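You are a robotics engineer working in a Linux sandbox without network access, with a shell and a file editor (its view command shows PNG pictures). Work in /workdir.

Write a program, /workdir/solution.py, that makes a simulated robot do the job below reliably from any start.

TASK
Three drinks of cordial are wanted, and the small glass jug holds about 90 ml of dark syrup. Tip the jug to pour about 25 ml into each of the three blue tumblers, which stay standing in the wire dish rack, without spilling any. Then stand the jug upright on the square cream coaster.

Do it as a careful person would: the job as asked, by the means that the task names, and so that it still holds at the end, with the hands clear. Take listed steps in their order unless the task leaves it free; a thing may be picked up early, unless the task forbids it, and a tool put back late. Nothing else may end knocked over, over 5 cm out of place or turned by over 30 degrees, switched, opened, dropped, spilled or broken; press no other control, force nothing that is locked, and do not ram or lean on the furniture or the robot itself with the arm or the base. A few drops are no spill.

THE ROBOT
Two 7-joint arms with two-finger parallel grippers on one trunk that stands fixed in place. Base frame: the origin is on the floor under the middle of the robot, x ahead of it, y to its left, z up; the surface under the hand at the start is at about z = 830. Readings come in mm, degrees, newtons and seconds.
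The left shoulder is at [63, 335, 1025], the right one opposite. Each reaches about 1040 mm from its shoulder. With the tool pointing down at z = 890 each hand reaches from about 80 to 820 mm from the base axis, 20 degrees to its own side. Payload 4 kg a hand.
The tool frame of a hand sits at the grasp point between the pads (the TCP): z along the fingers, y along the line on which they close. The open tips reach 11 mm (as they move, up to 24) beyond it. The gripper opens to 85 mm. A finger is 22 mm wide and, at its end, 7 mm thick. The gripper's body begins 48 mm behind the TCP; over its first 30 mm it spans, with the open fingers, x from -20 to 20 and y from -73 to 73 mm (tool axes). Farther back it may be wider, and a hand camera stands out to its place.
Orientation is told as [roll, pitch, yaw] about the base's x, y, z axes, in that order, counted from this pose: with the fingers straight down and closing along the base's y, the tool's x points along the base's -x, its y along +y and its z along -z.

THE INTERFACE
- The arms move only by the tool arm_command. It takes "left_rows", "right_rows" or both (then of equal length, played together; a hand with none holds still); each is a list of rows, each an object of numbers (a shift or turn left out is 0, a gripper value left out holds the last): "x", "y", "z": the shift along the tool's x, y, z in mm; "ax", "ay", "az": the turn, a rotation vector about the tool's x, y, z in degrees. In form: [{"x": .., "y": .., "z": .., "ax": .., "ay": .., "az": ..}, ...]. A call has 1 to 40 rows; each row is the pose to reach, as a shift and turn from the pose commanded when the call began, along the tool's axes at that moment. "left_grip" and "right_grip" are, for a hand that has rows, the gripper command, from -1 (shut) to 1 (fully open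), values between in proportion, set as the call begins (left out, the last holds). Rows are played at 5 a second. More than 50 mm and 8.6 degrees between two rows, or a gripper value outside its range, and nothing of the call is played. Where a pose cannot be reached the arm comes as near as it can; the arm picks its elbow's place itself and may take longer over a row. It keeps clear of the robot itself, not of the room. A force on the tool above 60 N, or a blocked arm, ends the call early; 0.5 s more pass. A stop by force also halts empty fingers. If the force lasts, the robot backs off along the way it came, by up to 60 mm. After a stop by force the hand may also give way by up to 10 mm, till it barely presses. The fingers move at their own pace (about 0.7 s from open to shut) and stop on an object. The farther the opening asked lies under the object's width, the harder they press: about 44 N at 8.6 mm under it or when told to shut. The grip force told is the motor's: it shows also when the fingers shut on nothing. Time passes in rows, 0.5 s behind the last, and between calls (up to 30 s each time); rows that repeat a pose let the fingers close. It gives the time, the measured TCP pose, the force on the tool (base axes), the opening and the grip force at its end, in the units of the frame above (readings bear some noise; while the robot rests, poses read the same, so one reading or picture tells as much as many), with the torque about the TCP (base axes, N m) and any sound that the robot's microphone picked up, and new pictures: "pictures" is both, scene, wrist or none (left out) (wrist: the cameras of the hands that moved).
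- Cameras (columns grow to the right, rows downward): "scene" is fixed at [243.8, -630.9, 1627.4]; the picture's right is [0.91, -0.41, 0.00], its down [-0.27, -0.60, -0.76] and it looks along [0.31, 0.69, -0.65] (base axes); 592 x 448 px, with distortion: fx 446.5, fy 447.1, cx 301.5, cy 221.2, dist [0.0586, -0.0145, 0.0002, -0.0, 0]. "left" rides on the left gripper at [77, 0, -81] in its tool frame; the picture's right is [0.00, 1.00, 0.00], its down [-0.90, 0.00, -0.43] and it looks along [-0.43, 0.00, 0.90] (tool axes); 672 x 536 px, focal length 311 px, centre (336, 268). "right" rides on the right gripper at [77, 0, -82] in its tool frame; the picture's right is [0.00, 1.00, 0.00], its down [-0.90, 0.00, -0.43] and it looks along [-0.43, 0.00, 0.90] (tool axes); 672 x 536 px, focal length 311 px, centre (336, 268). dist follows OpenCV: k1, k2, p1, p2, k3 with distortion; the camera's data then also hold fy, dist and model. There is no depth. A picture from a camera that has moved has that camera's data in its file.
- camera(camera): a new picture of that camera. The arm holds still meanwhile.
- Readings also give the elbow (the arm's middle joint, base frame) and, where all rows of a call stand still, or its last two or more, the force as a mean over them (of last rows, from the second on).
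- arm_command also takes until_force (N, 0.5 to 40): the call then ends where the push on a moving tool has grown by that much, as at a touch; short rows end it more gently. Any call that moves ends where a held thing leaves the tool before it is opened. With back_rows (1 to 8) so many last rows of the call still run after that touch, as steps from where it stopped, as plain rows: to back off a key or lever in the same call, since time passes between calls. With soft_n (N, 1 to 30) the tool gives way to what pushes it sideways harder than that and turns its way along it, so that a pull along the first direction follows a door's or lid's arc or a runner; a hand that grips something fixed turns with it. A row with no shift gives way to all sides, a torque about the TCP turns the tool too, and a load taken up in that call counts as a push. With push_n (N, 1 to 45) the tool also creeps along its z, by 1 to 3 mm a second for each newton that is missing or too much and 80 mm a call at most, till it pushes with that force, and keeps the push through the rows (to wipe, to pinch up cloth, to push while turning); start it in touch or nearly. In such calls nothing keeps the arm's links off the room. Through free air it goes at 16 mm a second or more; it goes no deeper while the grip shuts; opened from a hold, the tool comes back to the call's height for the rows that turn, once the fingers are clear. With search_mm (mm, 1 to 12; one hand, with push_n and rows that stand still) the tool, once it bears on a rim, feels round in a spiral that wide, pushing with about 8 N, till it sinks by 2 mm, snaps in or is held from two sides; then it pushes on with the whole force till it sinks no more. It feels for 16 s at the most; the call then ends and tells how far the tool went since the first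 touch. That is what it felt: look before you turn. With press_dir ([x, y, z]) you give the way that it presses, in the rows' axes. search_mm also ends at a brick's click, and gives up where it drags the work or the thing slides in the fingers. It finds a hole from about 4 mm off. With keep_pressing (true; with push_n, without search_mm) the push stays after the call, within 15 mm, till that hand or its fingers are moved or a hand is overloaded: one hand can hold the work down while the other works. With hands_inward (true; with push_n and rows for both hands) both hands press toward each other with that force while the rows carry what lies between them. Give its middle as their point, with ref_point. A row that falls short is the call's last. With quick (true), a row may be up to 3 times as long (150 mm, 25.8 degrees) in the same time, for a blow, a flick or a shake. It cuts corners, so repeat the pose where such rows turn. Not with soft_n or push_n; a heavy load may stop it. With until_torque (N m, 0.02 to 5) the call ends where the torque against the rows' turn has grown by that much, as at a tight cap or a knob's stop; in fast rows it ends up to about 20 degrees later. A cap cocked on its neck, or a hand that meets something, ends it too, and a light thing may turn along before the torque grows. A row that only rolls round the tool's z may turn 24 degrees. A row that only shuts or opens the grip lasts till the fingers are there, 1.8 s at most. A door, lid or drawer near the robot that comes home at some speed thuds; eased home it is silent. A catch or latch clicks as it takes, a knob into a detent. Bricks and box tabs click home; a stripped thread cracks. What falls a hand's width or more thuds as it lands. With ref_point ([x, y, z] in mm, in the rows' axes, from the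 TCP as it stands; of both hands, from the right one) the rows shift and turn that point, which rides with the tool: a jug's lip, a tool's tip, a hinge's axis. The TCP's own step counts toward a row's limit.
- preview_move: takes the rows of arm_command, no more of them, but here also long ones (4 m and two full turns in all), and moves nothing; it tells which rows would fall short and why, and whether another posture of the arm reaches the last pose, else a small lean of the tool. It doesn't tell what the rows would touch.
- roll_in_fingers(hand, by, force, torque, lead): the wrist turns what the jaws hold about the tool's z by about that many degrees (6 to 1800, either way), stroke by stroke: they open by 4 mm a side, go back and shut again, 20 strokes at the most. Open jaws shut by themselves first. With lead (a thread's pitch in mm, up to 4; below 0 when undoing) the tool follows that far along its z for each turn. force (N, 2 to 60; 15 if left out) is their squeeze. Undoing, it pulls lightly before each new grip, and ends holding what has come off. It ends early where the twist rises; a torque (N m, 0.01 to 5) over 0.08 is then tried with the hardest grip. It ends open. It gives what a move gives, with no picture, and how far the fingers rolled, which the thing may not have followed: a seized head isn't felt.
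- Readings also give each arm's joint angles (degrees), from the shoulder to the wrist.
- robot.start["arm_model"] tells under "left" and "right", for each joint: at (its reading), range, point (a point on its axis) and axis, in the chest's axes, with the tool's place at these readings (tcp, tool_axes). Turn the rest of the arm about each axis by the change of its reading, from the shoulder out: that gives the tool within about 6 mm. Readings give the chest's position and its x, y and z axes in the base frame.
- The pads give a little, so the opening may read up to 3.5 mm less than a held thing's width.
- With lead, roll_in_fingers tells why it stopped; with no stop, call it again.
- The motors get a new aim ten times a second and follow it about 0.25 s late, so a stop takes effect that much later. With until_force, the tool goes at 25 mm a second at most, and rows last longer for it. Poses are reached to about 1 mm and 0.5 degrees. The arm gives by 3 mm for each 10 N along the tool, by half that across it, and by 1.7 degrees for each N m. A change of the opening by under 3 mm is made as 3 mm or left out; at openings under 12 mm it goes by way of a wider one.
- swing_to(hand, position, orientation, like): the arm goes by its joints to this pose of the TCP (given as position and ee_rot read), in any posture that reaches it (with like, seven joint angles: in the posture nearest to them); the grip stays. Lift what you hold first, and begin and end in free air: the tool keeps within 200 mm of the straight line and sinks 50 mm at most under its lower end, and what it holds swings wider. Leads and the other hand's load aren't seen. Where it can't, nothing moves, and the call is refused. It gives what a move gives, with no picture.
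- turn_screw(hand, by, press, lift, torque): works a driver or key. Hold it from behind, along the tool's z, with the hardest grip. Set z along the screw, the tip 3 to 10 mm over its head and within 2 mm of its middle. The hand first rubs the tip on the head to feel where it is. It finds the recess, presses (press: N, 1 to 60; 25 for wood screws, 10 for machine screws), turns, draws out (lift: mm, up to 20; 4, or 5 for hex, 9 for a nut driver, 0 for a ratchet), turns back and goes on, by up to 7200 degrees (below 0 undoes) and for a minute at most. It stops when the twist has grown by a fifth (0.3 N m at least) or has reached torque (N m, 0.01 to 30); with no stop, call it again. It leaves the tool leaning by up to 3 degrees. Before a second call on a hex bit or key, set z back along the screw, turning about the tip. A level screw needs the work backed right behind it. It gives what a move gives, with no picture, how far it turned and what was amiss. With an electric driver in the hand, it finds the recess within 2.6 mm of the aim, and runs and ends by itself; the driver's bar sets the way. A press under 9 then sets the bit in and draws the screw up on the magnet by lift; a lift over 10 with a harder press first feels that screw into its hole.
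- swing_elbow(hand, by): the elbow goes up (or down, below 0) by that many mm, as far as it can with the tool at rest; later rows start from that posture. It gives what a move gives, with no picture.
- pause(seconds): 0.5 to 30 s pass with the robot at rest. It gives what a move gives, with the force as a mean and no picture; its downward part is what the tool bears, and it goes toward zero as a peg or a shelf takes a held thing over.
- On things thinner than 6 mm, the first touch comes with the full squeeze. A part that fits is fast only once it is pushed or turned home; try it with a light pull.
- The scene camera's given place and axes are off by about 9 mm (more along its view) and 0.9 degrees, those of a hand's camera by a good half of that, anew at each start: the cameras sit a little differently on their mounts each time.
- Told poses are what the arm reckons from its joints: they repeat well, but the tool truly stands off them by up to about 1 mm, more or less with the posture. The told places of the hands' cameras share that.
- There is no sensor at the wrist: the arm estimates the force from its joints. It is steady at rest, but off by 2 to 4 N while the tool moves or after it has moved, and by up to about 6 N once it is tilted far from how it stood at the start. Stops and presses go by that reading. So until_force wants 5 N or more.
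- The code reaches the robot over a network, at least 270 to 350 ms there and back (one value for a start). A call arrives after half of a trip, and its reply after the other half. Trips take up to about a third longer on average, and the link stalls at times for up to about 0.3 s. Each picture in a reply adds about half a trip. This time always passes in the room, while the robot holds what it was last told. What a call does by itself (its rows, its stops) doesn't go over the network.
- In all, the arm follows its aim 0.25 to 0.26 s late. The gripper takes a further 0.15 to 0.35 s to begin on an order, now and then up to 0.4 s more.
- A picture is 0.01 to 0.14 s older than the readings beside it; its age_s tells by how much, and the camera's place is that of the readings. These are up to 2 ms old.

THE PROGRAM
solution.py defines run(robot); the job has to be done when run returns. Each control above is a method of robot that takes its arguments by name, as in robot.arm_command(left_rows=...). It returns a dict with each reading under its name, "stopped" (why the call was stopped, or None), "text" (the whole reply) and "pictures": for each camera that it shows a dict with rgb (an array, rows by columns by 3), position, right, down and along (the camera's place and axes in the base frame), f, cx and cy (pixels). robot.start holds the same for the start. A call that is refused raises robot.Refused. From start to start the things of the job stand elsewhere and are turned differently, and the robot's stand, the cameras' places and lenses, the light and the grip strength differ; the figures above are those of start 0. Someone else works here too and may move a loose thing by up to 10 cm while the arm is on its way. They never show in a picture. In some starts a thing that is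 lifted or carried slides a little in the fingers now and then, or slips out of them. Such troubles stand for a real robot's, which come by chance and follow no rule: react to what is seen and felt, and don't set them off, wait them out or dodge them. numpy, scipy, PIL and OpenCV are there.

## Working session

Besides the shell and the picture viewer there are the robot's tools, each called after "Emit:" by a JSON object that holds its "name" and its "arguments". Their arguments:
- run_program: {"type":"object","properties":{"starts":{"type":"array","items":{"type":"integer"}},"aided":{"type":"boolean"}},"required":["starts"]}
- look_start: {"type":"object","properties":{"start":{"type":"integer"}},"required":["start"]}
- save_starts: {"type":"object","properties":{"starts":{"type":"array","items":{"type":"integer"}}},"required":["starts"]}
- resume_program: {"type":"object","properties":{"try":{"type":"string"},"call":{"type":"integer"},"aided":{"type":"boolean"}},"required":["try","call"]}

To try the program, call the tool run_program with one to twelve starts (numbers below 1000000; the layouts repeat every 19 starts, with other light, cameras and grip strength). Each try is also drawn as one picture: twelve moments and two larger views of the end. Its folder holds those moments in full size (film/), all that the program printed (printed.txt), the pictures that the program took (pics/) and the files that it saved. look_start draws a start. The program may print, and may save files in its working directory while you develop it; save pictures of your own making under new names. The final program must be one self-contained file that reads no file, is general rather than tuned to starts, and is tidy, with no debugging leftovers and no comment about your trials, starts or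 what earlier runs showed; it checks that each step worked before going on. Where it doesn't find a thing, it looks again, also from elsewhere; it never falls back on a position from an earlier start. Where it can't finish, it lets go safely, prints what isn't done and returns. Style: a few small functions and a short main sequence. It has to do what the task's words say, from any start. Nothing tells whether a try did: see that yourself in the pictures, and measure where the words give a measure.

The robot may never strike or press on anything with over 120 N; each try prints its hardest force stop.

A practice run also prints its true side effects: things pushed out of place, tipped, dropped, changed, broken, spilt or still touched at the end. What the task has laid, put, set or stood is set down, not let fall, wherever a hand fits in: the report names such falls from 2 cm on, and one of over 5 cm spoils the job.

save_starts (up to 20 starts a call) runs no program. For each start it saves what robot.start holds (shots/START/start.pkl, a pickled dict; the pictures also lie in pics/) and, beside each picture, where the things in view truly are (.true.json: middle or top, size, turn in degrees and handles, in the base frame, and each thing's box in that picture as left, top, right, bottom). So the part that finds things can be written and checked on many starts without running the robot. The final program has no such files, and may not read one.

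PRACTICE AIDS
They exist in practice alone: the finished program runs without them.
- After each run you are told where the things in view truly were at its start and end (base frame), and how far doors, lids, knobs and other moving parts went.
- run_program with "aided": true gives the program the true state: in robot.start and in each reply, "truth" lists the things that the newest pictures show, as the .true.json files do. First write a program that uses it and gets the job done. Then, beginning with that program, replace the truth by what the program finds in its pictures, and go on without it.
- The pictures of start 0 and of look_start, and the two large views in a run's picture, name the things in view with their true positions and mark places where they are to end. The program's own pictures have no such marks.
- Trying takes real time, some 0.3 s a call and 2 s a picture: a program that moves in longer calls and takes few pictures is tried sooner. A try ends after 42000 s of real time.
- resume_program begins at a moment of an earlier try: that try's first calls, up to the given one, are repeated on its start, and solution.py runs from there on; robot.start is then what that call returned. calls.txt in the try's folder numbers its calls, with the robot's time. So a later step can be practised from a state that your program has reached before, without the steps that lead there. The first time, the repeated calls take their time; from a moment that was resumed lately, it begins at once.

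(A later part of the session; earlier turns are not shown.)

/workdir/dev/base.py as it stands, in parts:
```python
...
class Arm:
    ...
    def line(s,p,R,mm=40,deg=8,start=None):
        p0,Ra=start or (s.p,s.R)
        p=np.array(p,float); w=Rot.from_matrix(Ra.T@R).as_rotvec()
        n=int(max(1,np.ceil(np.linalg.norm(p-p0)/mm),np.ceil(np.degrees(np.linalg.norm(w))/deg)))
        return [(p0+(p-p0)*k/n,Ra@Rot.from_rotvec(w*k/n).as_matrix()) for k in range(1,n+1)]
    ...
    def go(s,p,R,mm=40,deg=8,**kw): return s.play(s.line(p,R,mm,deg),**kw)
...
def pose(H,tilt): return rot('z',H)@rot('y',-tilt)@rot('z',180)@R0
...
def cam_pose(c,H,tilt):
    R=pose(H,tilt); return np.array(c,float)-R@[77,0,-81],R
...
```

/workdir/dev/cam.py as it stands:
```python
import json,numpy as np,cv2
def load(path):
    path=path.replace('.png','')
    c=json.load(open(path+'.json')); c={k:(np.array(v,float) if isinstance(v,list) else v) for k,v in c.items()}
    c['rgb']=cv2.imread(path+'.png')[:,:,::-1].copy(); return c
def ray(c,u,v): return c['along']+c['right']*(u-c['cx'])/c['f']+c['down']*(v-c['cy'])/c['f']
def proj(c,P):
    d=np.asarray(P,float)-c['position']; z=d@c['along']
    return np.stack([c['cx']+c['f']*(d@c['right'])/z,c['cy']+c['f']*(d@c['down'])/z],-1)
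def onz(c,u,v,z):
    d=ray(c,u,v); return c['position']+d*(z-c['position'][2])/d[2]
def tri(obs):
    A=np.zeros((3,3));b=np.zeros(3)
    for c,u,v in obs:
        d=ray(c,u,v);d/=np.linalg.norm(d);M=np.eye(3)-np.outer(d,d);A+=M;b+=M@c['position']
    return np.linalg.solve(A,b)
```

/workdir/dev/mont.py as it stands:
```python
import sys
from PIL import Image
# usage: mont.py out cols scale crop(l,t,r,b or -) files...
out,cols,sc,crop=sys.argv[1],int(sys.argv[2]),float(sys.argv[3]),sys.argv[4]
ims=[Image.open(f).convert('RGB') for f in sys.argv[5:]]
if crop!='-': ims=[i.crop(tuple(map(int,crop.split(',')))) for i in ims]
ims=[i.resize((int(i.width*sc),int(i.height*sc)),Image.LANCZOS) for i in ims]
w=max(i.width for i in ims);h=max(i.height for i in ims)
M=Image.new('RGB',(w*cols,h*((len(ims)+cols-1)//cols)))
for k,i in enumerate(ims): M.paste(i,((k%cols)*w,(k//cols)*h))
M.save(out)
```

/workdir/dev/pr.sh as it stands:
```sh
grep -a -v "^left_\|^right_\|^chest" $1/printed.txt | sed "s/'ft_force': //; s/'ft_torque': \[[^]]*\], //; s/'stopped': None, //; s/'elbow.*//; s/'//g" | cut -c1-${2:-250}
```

View /workdir/runs/006_start0/film.png

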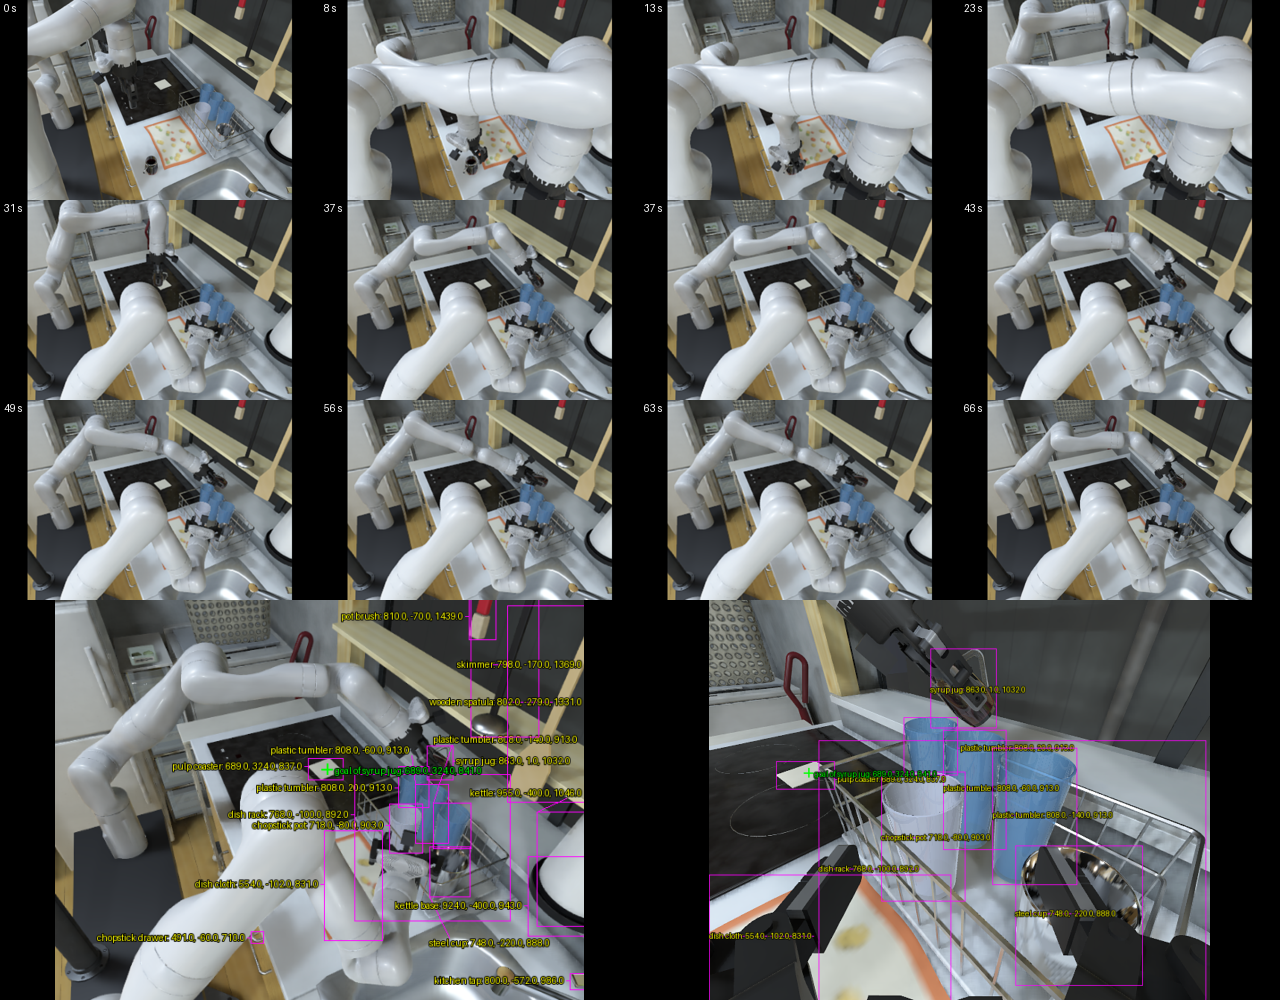

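```bash
cd /workdir/runs/006_start0/pics; python3 ../../../dev/mont.py /workdir/pics/a.png 6 1.6 160,0,370,280 0{18,20,23,25,27,30,32,34,37,39,44,46}_right.png;  python3 ../../../dev/mont.py /workdir/pics/b.png 5 1.1 170,200,500,536 0{09,16,19,21,24,26,28,31,33,35}_left.png
```

```text
(no output)
```

View /workdir/pics/a.png

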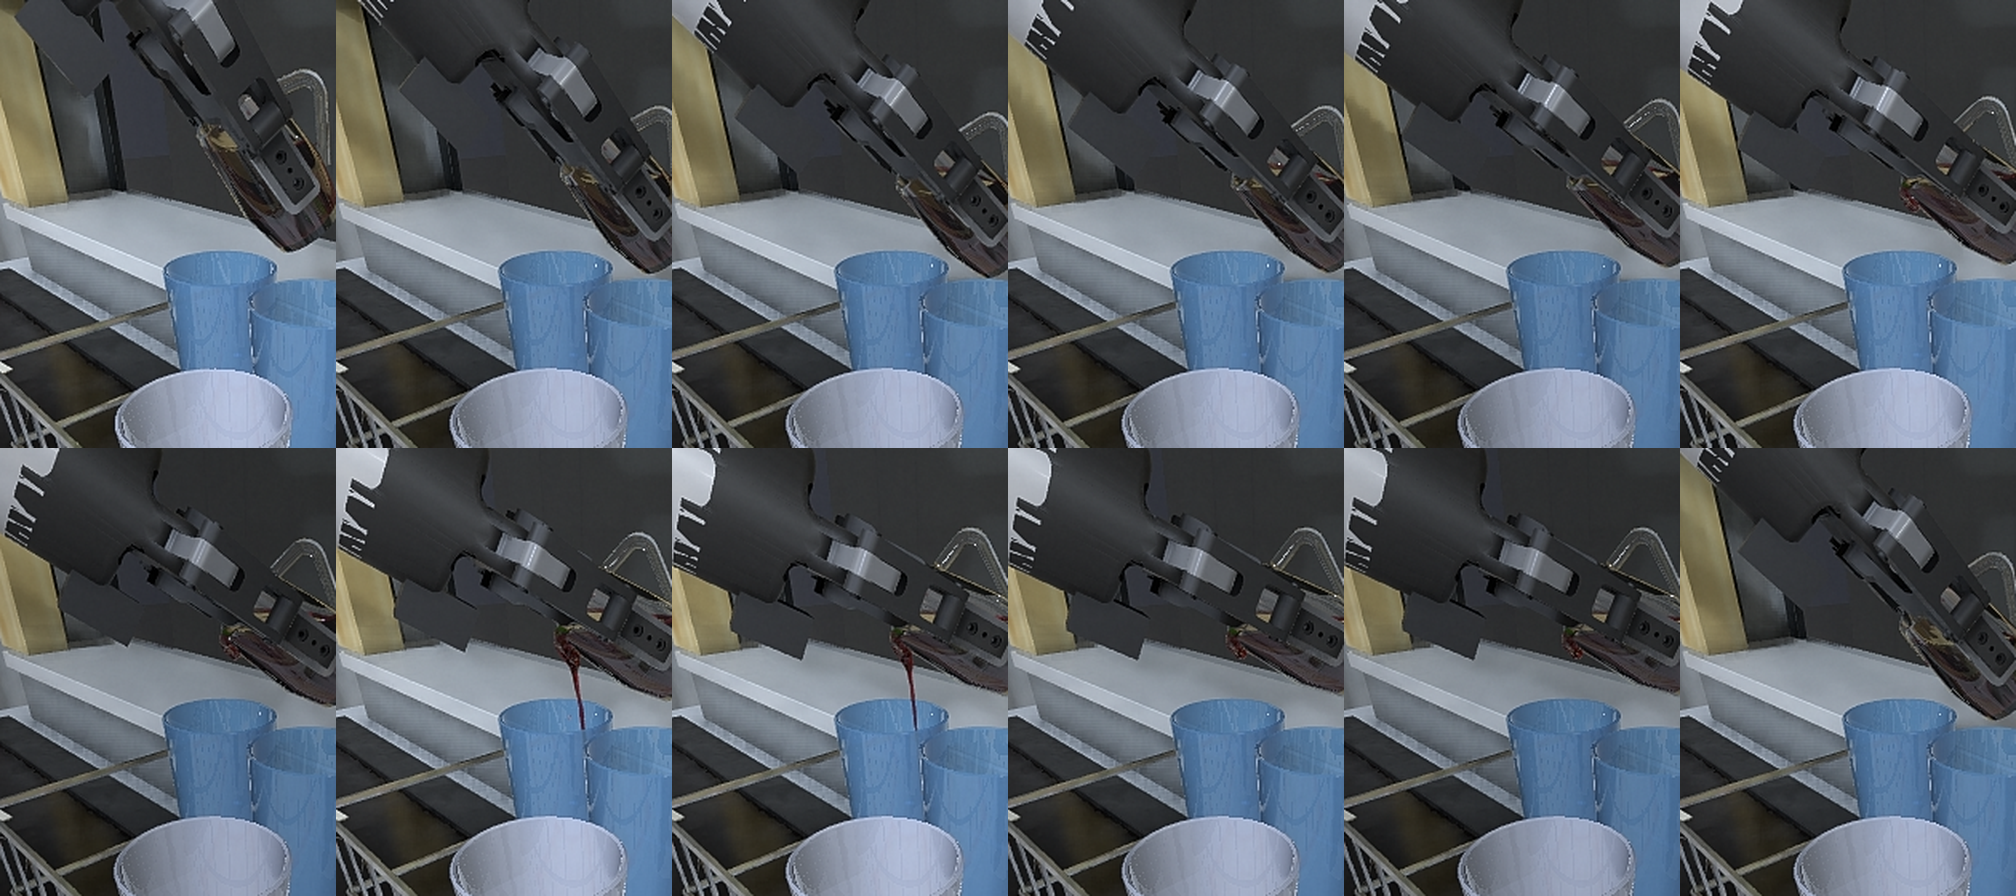

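View /workdir/pics/b.png

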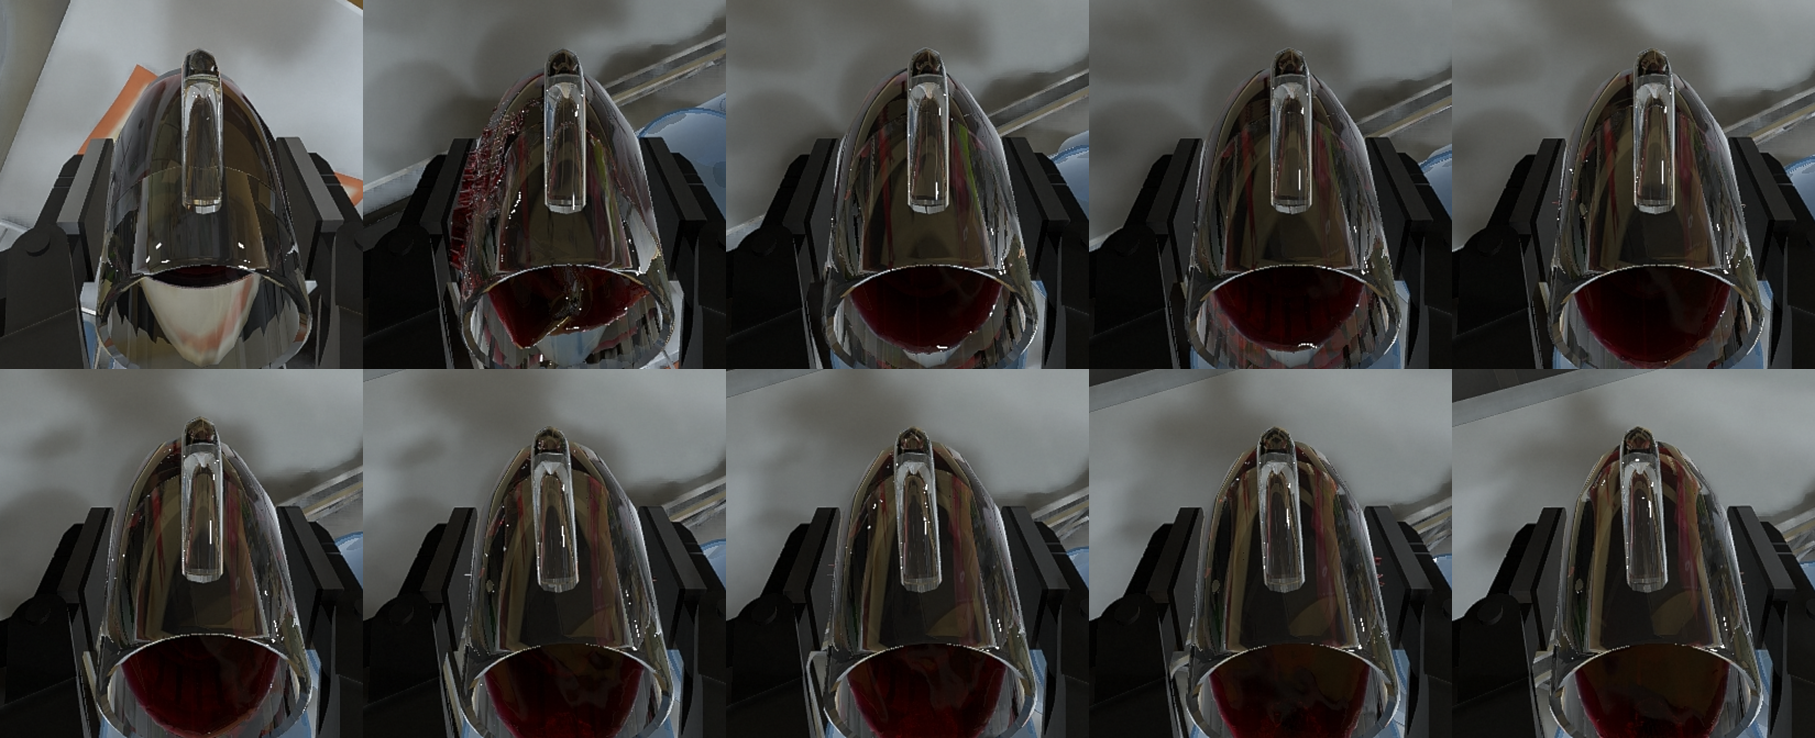

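```bash
cd /workdir; cat > dev/e5.py <<'E'
def run(robot):
    A=Arm(robot,'right'); L=Arm(robot,'left')
    T=np.array([808,20,988.])
    A.go(*cam_pose([520,-250,1120],45,60))
    L.go(L.p+[-30,12,22],L.R,mm=8)
    L.go(L.p+[-130,55,0],L.R,mm=15)
    L.go([520,130,1050],pose(0,0),mm=15,deg=3,pictures='wrist')
    # profile of the hand and of the jug
    A.go(*cam_pose([520,-190,1190],70,95),pictures='wrist')
    L.go([520,110,1050],pose(-90,0),mm=15,deg=5)
    A.go(*cam_pose([500,-40,1075],70,85),pictures='wrist')
    A.go(*cam_pose([500,-100,1075],70,85))
    L.go([480,330,1050],pose(0,0),mm=15,deg=5)
    A.go(*cam_pose([480,-130,1080],30,65),pictures='wrist')
    A.go(*cam_pose([560,20,1080],15,65),pictures='wrist')
    A.go(*cam_pose([520,30,990],15,80),pictures='wrist')
    A.go(*cam_pose([640,40,1130],15,55),pictures='wrist')
E
cat dev/base.py dev/e5.py > solution.py; tail -3 runs/006_start0/calls.txt
```

```text
35 63.0 s camera
36 65.3 s arm_command
37 65.7 s camera
```

Emit:
{"name": "resume_program", "arguments": {"try": "runs/006_start0", "call": 37, "aided": true}}

```text
start 0: the program ran to its end; ended at 103 s after 13 calls; force stops 1, the hardest at 114 N; side effects: syrup jug is still touched; picture: runs/007_start0/film.png
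truly, at the start (base frame, mm): syrup jug middle [380.0, -215.0, 870.0], turned 119.0 degrees; plastic tumbler middle [808.0, 20.0, 913.0], turned 0.0 degrees; plastic tumbler middle [808.0, -60.0, 913.0], turned 0.0 degrees; plastic tumbler middle [808.0, -140.0, 913.0], turned 0.0 degrees; pulp coaster middle [689.0, 324.0, 837.0], turned -172.0 degrees; induction hob power button middle [405.0, 115.0, 838.0], slid to -0.0 (shut 0.0, open 2.0); induction hob right up button middle [405.0, 205.0, 838.0], slid to -0.0 (shut 0.0, open 2.0); induction hob right down button middle [405.0, 245.0, 838.0], slid to -0.0 (shut 0.0, open 2.0); induction hob right zone button middle [405.0, 295.0, 838.0], slid to -0.0 (shut 0.0, open 2.0); dish cloth middle [554.0, -102.0, 831.0], its own corners [[445.0, 37.0, 831.0], [441.0, -230.0, 831.0], [655.0, -237.0, 831.0], [659.0, 30.0, 832.0]], 100% lying open
truly, at the end (base frame, mm): syrup jug middle [491.0, 331.0, 1045.0], turned -83.0 degrees; plastic tumbler middle [808.0, 20.0, 913.0], turned 0.0 degrees; plastic tumbler middle [808.0, -60.0, 913.0], turned 0.0 degrees; plastic tumbler middle [808.0, -140.0, 913.0], turned 0.0 degrees; pulp coaster middle [689.0, 324.0, 837.0], turned -172.0 degrees; chopstick pot middle [718.0, -80.0, 903.0], turned 0.0 degrees; induction hob right zone button middle [405.0, 295.0, 838.0], slid to -0.0 (shut 0.0, open 2.0); induction hob right down button middle [405.0, 245.0, 838.0], slid to -0.0 (shut 0.0, open 2.0); dish rack middle [768.0, -100.0, 892.0], turned -90.0 degrees; induction hob right up button middle [405.0, 205.0, 838.0], slid to -0.0 (shut 0.0, open 2.0); dish cloth middle [554.0, -102.0, 831.0], its own corners [[445.0, 37.0, 831.0], [441.0, -230.0, 831.0], [655.0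, -237.0, 831.0], [659.0, 30.0, 832.0]], 100% lying open; induction hob left up button middle [405.0, 475.0, 838.0], slid to -0.0 (shut 0.0, open 2.0); induction hob left down button middle [405.0, 515.0, 838.0], slid to -0.0 (shut 0.0, open 2.0); steel cup middle [748.0, -220.0, 888.0], turned 0.0 degrees; induction hob power button middle [405.0, 115.0, 838.0], slid to -0.0 (shut 0.0, open 2.0); skimmer middle [798.0, -170.0, 1369.0], turned -90.0 degrees
truly, parts that move: induction hob power button slides from 0 (shut) to 2 (open) mm: -0 at the start, -0 to -0 on the way, -0 at the end; induction hob right up button slides from 0 (shut) to 2 (open) mm: -0 at the start, -0 to -0 on the way, -0 at the end; induction hob right down button slides from 0 (shut) to 2 (open) mm: -0 at the start, -0 to -0 on the way, -0 at the end; induction hob right zone button slides from 0 (shut) to 2 (open) mm: -0 at the start, -0 to -0 on the way, -0 at the end; kitchen tap turns from 0 (shut) to 28 (open) degrees: -0 at the start, -0 to -0 on the way, -0 at the end; chopstick drawer slides from 0 (shut) to 351 (open) mm: 0 at the start, 0 to 0 on the way, 0 at the end; bowl drawer slides from 0 (shut) to 351 (open) mm: 0 at the start, 0 to 0 on the way, 0 at the end; induction hob left up button slides from 0 (shut) to 2 (open) mm: -0 at the start, -0 to -0 on the way, -0 at the end
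.14], 'opening': 85.3, 'finger_force': 0.0, 'joint angles': [11.2, 44.5, 0.8, 122.2, -118.9, 78.9, 168.2], 'elbow': [350.0, -278.0, 1325.0], "right joints allow a turn about the tool's z of": [360.0, -10.0]}
right err 0.9 0.1 {'stopped': None, 'clock': 87.8, 'position': [525.9, -30.1, 990.7], 'ee_rot': [1.1, 85.0, -108.8], 'ft_force': [-0.8, 0.7, 2.5], 'ft_torque': [-0.27, 0.29, -0.16], 'opening': 85.3, 'finger_force': 0.1, 'joint angles': [4.4, 44.4, 4.1, 123.5, -110.4, 83.4, 167.7], 'elbow': [354.9, -313.0, 1324.8], "right joints allow a turn about the tool's z of": [360.0, -10.0]}
left err 0.4 0.2 {'stopped': None, 'clock': 92.3, 'position': [479.9, 330.0, 1050.4], 'ee_rot': [-0.2, 0.0, 179.9], 'ft_force': [-0.4, 1.8, -0.7], 'ft_torque': [-0.17, -0.08, 0.03], 'opening': 55.1, 'finger_force': 43.9, 'joint angles': [27.3, 17.1, 37.2, 88.3, -10.3, 78.1, 10.9], 'elbow': [176.0, 277.0, 1425.8], "left joints allow a turn about the tool's z of": [170.0, -230.0]}
right err 1.8 0.3 {'stopped': None, 'clock': 94.5, 'position': [517.1, -109.1, 976.2], 'ee_rot': [-0.3, 64.9, -150.5], 'ft_force': [1.3, 1.3, 0.4], 'ft_torque': [-0.1, 0.3, -0.23], 'opening': 85.3, 'finger_force': 0.1, 'joint angles': [23.0, 22.2, 2.9, 145.0, -168.4, 52.5, 175.9], 'elbow': [209.0, -273.0, 1413.9], "right joints allow a turn about the tool's z of": [360.0, 0.0]}
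right err 1.4 0.4 {'stopped': None, 'clock': 97.7, 'position': [600.2, 29.7, 975.1], 'ee_rot': [-0.7, 64.9, -165.8], 'ft_force': [-0.1, 0.7, 1.6], 'ft_torque': [-0.05, 0.45, -0.38], 'opening': 85.3, 'finger_force': 0.0, 'joint angles': [86.6, 47.5, 61.5, 117.0, -174.8, 22.7, 130.5], 'elbow': [87.0, -17.2, 1305.1], "right joints allow a turn about the tool's z of": [300.0, -170.0]}
right err 1.2 0.2 {'stopped': None, 'clock': 99.6, 'position': [584.8, 46.3, 899.7], 'ee_rot': [-1.4, 80.0, -166.4], 'ft_force': [0.6, 1.8, 1.8], 'ft_torque': [0.06, 0.48, -0.5], 'opening': 85.3, 'finger_force': 0.1, 'joint angles': [100.0, 96.3, 83.3, 120.9, -175.5, 36.9, 80.5], 'elbow': [-2.2, 82.9, 971.9], "right joints allow a turn about the tool's z of": [250.0, -30.0]}
right err 1.6 0.2 {'stopped': None, 'clock': 103.0, 'position': [661.9, 45.2, 1019.0], 'ee_rot': [0.2, 55.1, -165.0], 'ft_force': [-0.9, -0.1, 1.6], 'ft_torque': [0.03, 0.17, -0.14], 'opening': 85.3, 'finger_force': 0.0, 'joint angles': [60.4, 33.5, 29.9, 95.9, -117.7, -7.3, 93.4], 'elbow': [180.9, -128.9, 1374.0], "right joints allow a turn about the tool's z of": [320.0, -90.0]}
```

```bash
cd /workdir/runs/007_start0/pics; ls *.png | tr '\n' ' '; python3 ../../../dev/mont.py /workdir/pics/a.png 3 1 - $(ls *_right.png | tail -n 6)
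```

```text
047_right.png 052_left.png 054_right.png 057_right.png 061_right.png 062_right.png 064_right.png 065_right.png 
```

View /workdir/pics/a.png

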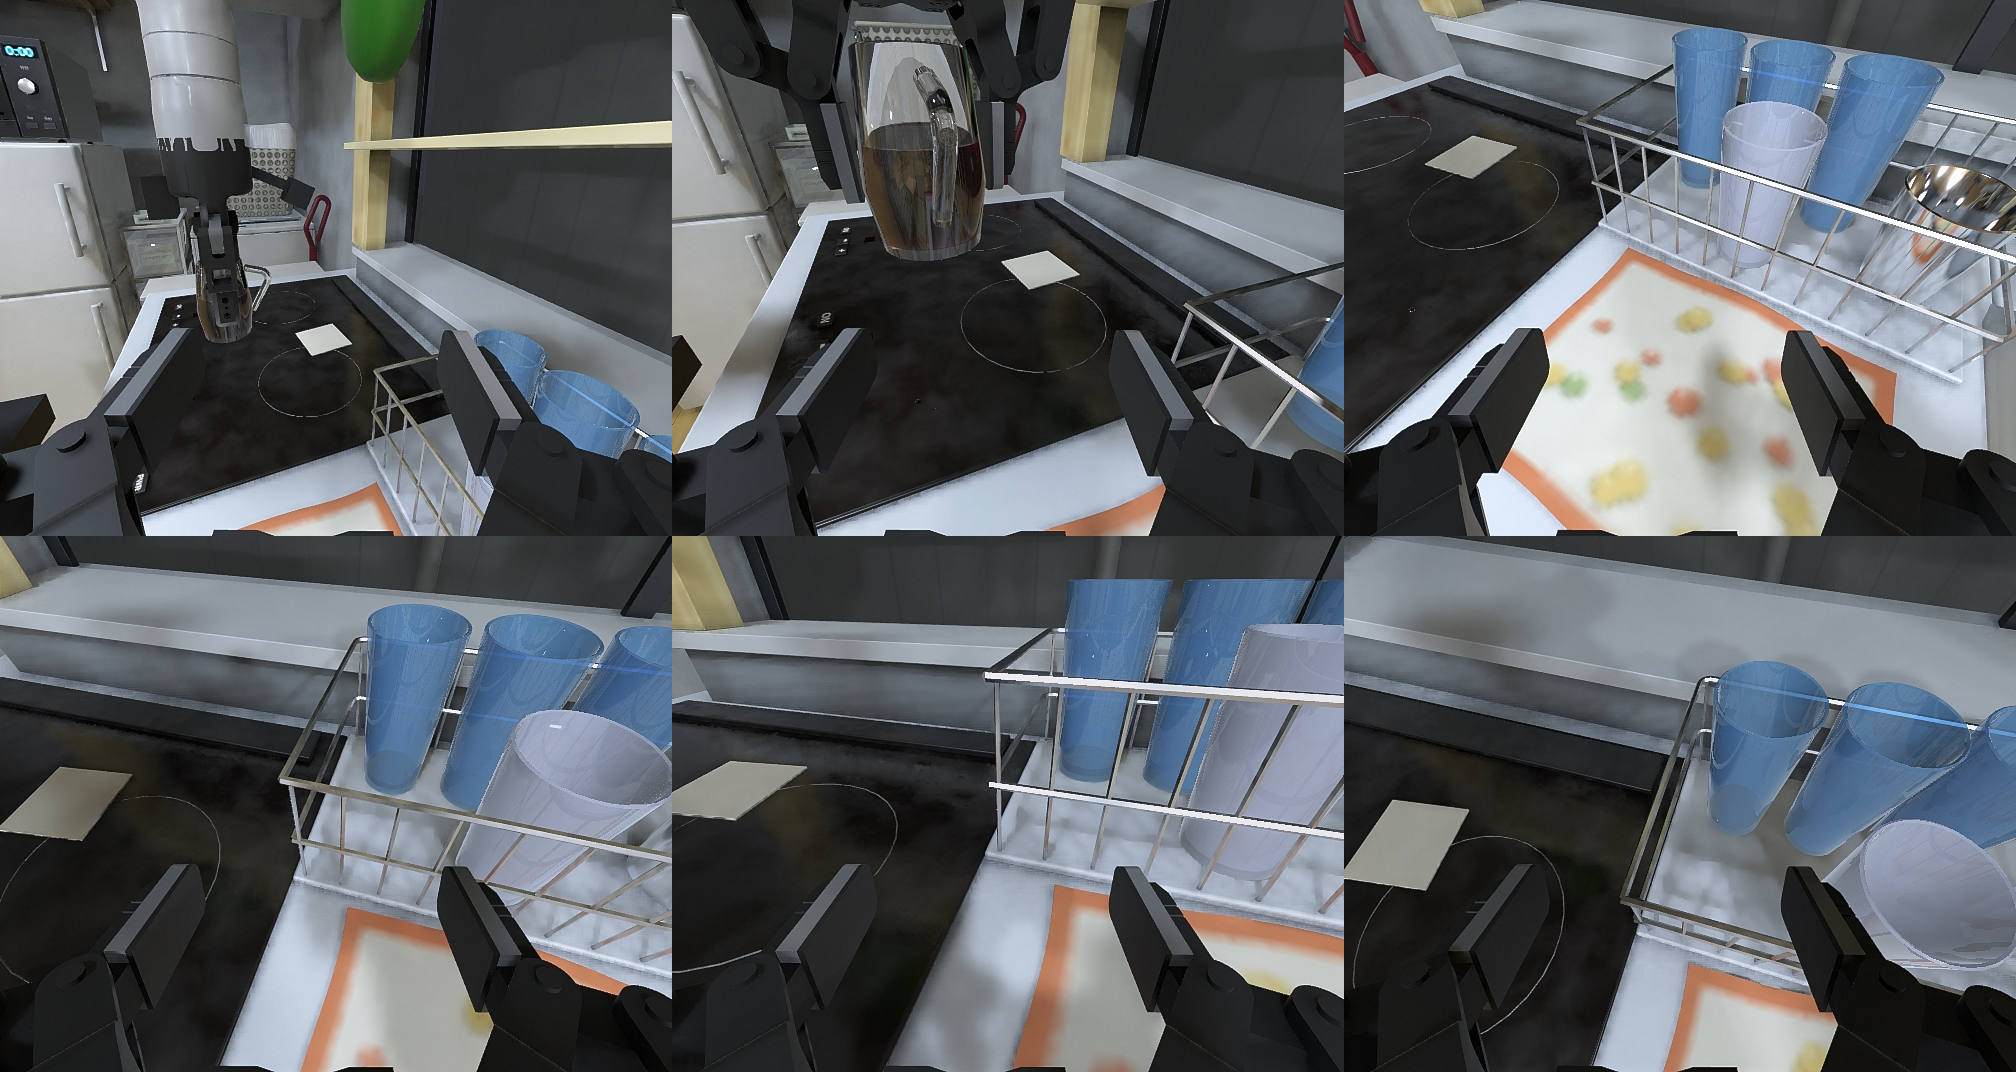

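```bash
cd /workdir/runs/007_start0/pics; python3 - <<'E'
import cv2,numpy as np
def crop(n,l,t,r,b,k,g=.8):
    im=cv2.imread(n)[t:b,l:r]; im=(255*(im/255.)**g).astype('uint8'); return cv2.resize(im,None,fx=k,fy=k,interpolation=cv2.INTER_CUBIC)
a=crop('057_right.png',160,20,330,270,4,.6)
b=crop('062_right.png',350,175,520,275,4,1); c=crop('064_right.png',370,170,540,270,4,1)
d=crop('057_right.png',170,380,340,430,4,.5)
e=crop('054_right.png',125,0,335,350,1000/350,.6)
cv2.imwrite('/workdir/pics/a.png',np.hstack([a,np.vstack([b,c,d]),e]))
E
bash /workdir/dev/pr.sh .. | sed 's/joint angles.*//' | cut -c1-170
```

```text
right err 1.0 0.2 {clock: 67.6, position: [542.0, -228.2, 1013.5], ee_rot: [0.0, 59.9, -135.2], [1.2, 1.6, 2.6], opening: 85.3, finger_force: 0.1, 
left err 0.6 0.0 {clock: 69.4, position: [822.2, 15.7, 1050.9], ee_rot: [1.5, 45.2, 157.6], [1.7, -0.9, -0.5], opening: 55.8, finger_force: 43.4, 
left err 0.4 0.1 {clock: 72.2, position: [691.9, 71.0, 1050.7], ee_rot: [1.5, 45.3, 157.6], [-0.1, -1.0, -1.0], opening: 55.8, finger_force: 44.0, 
left err 0.8 0.2 {clock: 76.4, position: [519.4, 129.5, 1050.0], ee_rot: [-0.2, 0.0, 179.9], [-1.8, -0.2, -1.2], opening: 55.8, finger_force: 44.0, 
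right err 0.6 0.4 {clock: 78.6, position: [550.4, -108.0, 1120.6], ee_rot: [-178.8, 85.2, 70.9], [-0.6, 0.6, 1.6], opening: 85.3, finger_force: 0.1, 
left err 1.1 0.3 {clock: 83.2, position: [519.9, 108.9, 1050.0], ee_rot: [-0.3, -0.1, 90.1], [-0.9, 1.3, -0.8], opening: 55.8, finger_force: 44.0, 
right err 1.5 0.2 {clock: 85.7, position: [526.2, 28.6, 992.0], ee_rot: [1.3, 85.0, -108.6], [-0.3, 0.0, 1.0], opening: 85.3, finger_force: 0.0, 
right err 0.9 0.1 {clock: 87.8, position: [525.9, -30.1, 990.7], ee_rot: [1.1, 85.0, -108.8], [-0.8, 0.7, 2.5], opening: 85.3, finger_force: 0.1, 
left err 0.4 0.2 {clock: 92.3, position: [479.9, 330.0, 1050.4], ee_rot: [-0.2, 0.0, 179.9], [-0.4, 1.8, -0.7], opening: 55.1, finger_force: 43.9, 
right err 1.8 0.3 {clock: 94.5, position: [517.1, -109.1, 976.2], ee_rot: [-0.3, 64.9, -150.5], [1.3, 1.3, 0.4], opening: 85.3, finger_force: 0.1, 
right err 1.4 0.4 {clock: 97.7, position: [600.2, 29.7, 975.1], ee_rot: [-0.7, 64.9, -165.8], [-0.1, 0.7, 1.6], opening: 85.3, finger_force: 0.0, 
right err 1.2 0.2 {clock: 99.6, position: [584.8, 46.3, 899.7], ee_rot: [-1.4, 80.0, -166.4], [0.6, 1.8, 1.8], opening: 85.3, finger_force: 0.1, 
right err 1.6 0.2 {clock: 103.0, position: [661.9, 45.2, 1019.0], ee_rot: [0.2, 55.1, -165.0], [-0.9, -0.1, 1.6], opening: 85.3, finger_force: 0.0, 
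```

View /workdir/pics/a.png

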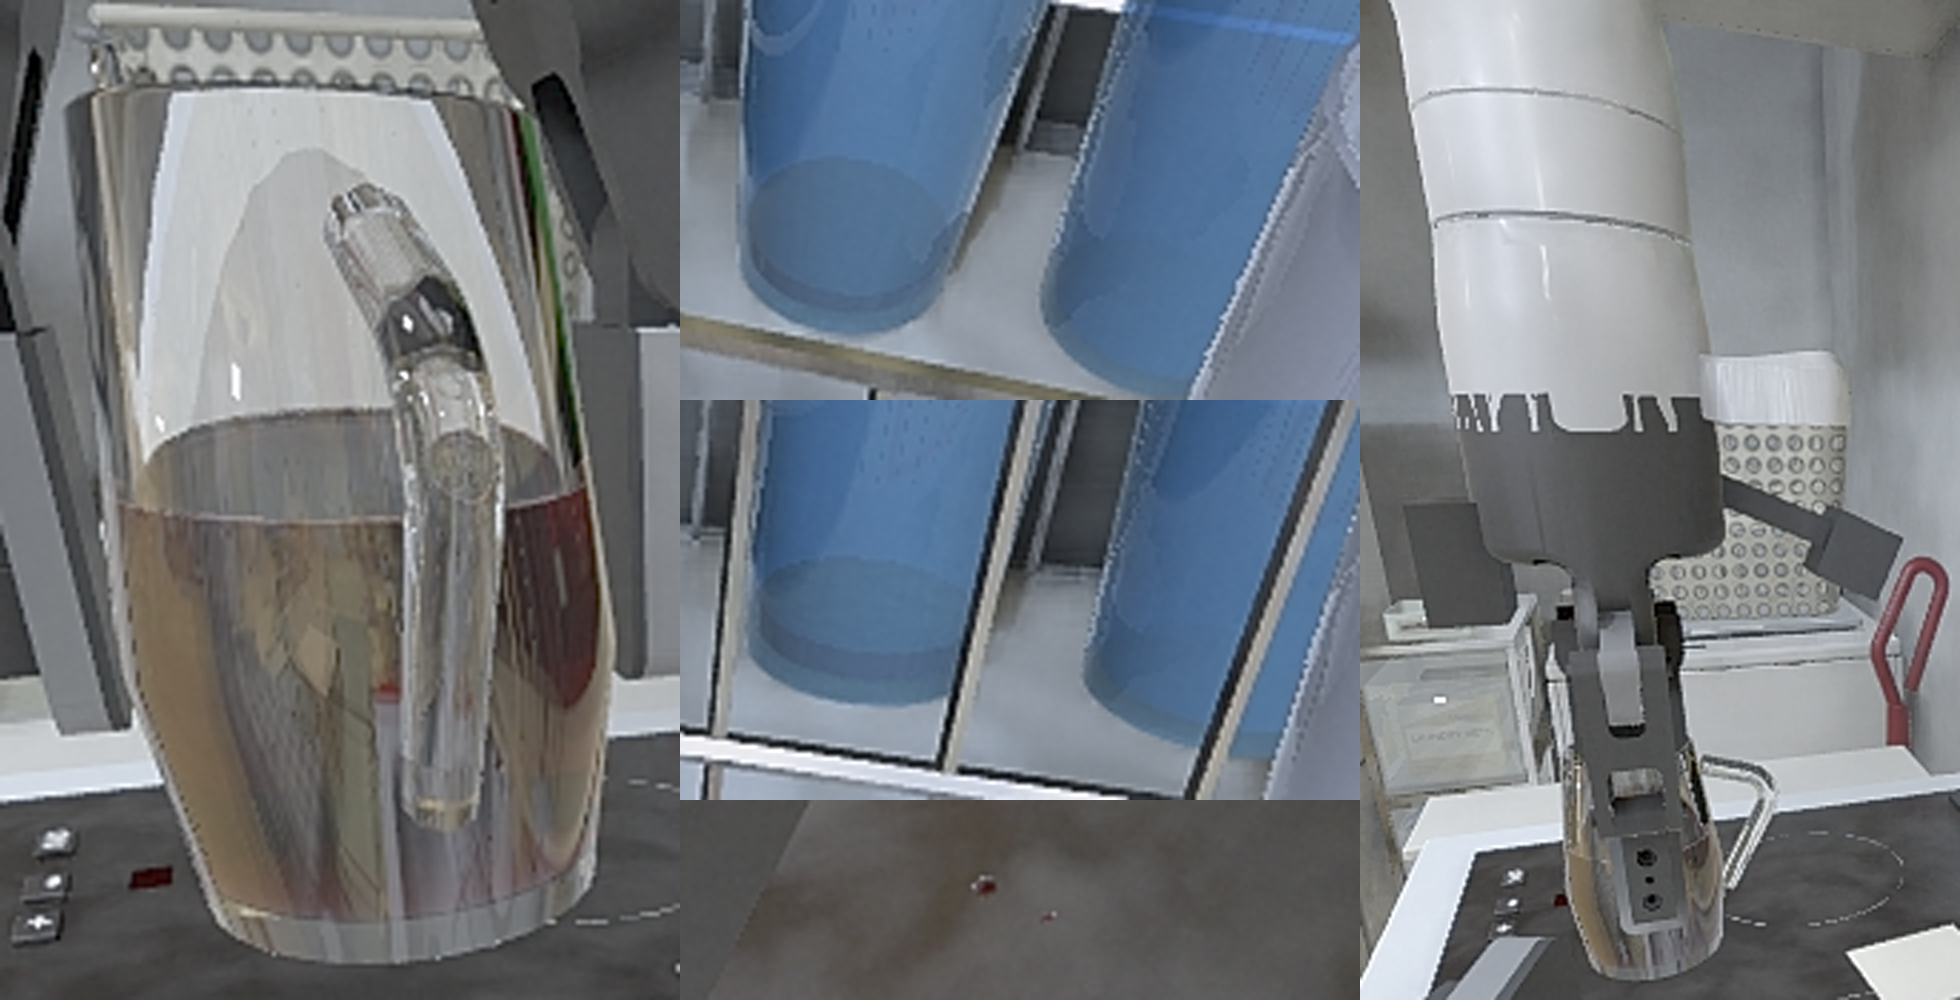

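```bash
cd /workdir; cat > dev/m4.py <<'E'
import sys; sys.path.insert(0,'dev')
from cam import *
np.set_printoptions(precision=1,suppress=True)
c=load('runs/007_start0/pics/054_right'); k=1000/350; tcp=np.array([519.4,129.5,1050])
print(c['position'])
for nm,(u,v),dy in [('mod top',(1838,355),0),('mod top',(1838,355),-30),('mod bot',(1848,422),0),('mod bot',(1848,422),-30),('cam out',(1903,538),-12),('cam top',(1850,507),-12),('cam bot',(1882,598),-12),('box top',(1403,504),-15),('box bot',(1423,624),-15),('wrist L',(1435,230),0),('wrist R',(1692,240),0),('body L',(1492,555),0),('body R',(1724,540),0),('tip',(1650,935),-35),('handle',(1775,780),0)]:
    d=ray(c,125+(u-1360)/k,v/k); P=c['position']+d*(tcp[1]+dy-c['position'][1])/d[1]; print(nm,dy,P-tcp)
E
python3 dev/m4.py
cat > dev/m5.py <<'E'
import sys; sys.path.insert(0,'dev')
from cam import *
# rectified side view of the jug: virtual level camera
c=load('runs/007_start0/pics/057_right'); ax=np.array([519.9,108.9,1050.]); d=ax-c['position']; d[2]=0; D=np.linalg.norm(d); d/=D; s=np.cross(d,[0,0,1]); print(D,c['position'])
k=10; gx=np.arange(-45,45,1/k); gz=np.arange(45,-70,-1/k); X,Z=np.meshgrid(gx,gz)
uv=proj(c,ax+X[...,None]*s+Z[...,None]*[0,0,1.]).astype('float32')
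t=cv2.remap(c['rgb'],uv[...,0],uv[...,1],cv2.INTER_CUBIC); t=(255*(t/255.)**.6).astype('uint8')
for i in range(0,1150,100): cv2.line(t,(0,i),(30,i),(0,255,0),1)
cv2.imwrite('pics/a.png',t[:,:,::-1])
E
python3 dev/m5.py
```

```text
[ 520.  -190.8 1190. ]
mod top 0 [ 75.    0.  163.3]
mod top -30 [ 68.  -30.  161.1]
mod bot 0 [ 77.4   0.  142.4]
mod bot -30 [ 70.2 -30.  142.2]
cam out -12 [ 92.4 -12.  104.3]
cam top -12 [ 73.9 -12.  115.3]
cam bot -12 [ 84.1 -12.   83.7]
box top -15 [-58.  -15.  120.2]
box bot -15 [-59.5 -15.   85.5]
wrist L 0 [-38.6   0.  192.6]
wrist R 0 [ 31.2   0.  194.2]
body L 0 [-39.4   0.  103.1]
body R 0 [ 32.3   0.  104.8]
tip -35 [ -8.2 -35.  -21.9]
handle 0 [42.8  0.  15.1]
152.35307676578117 [ 500.4  -42.2 1075.5]
```

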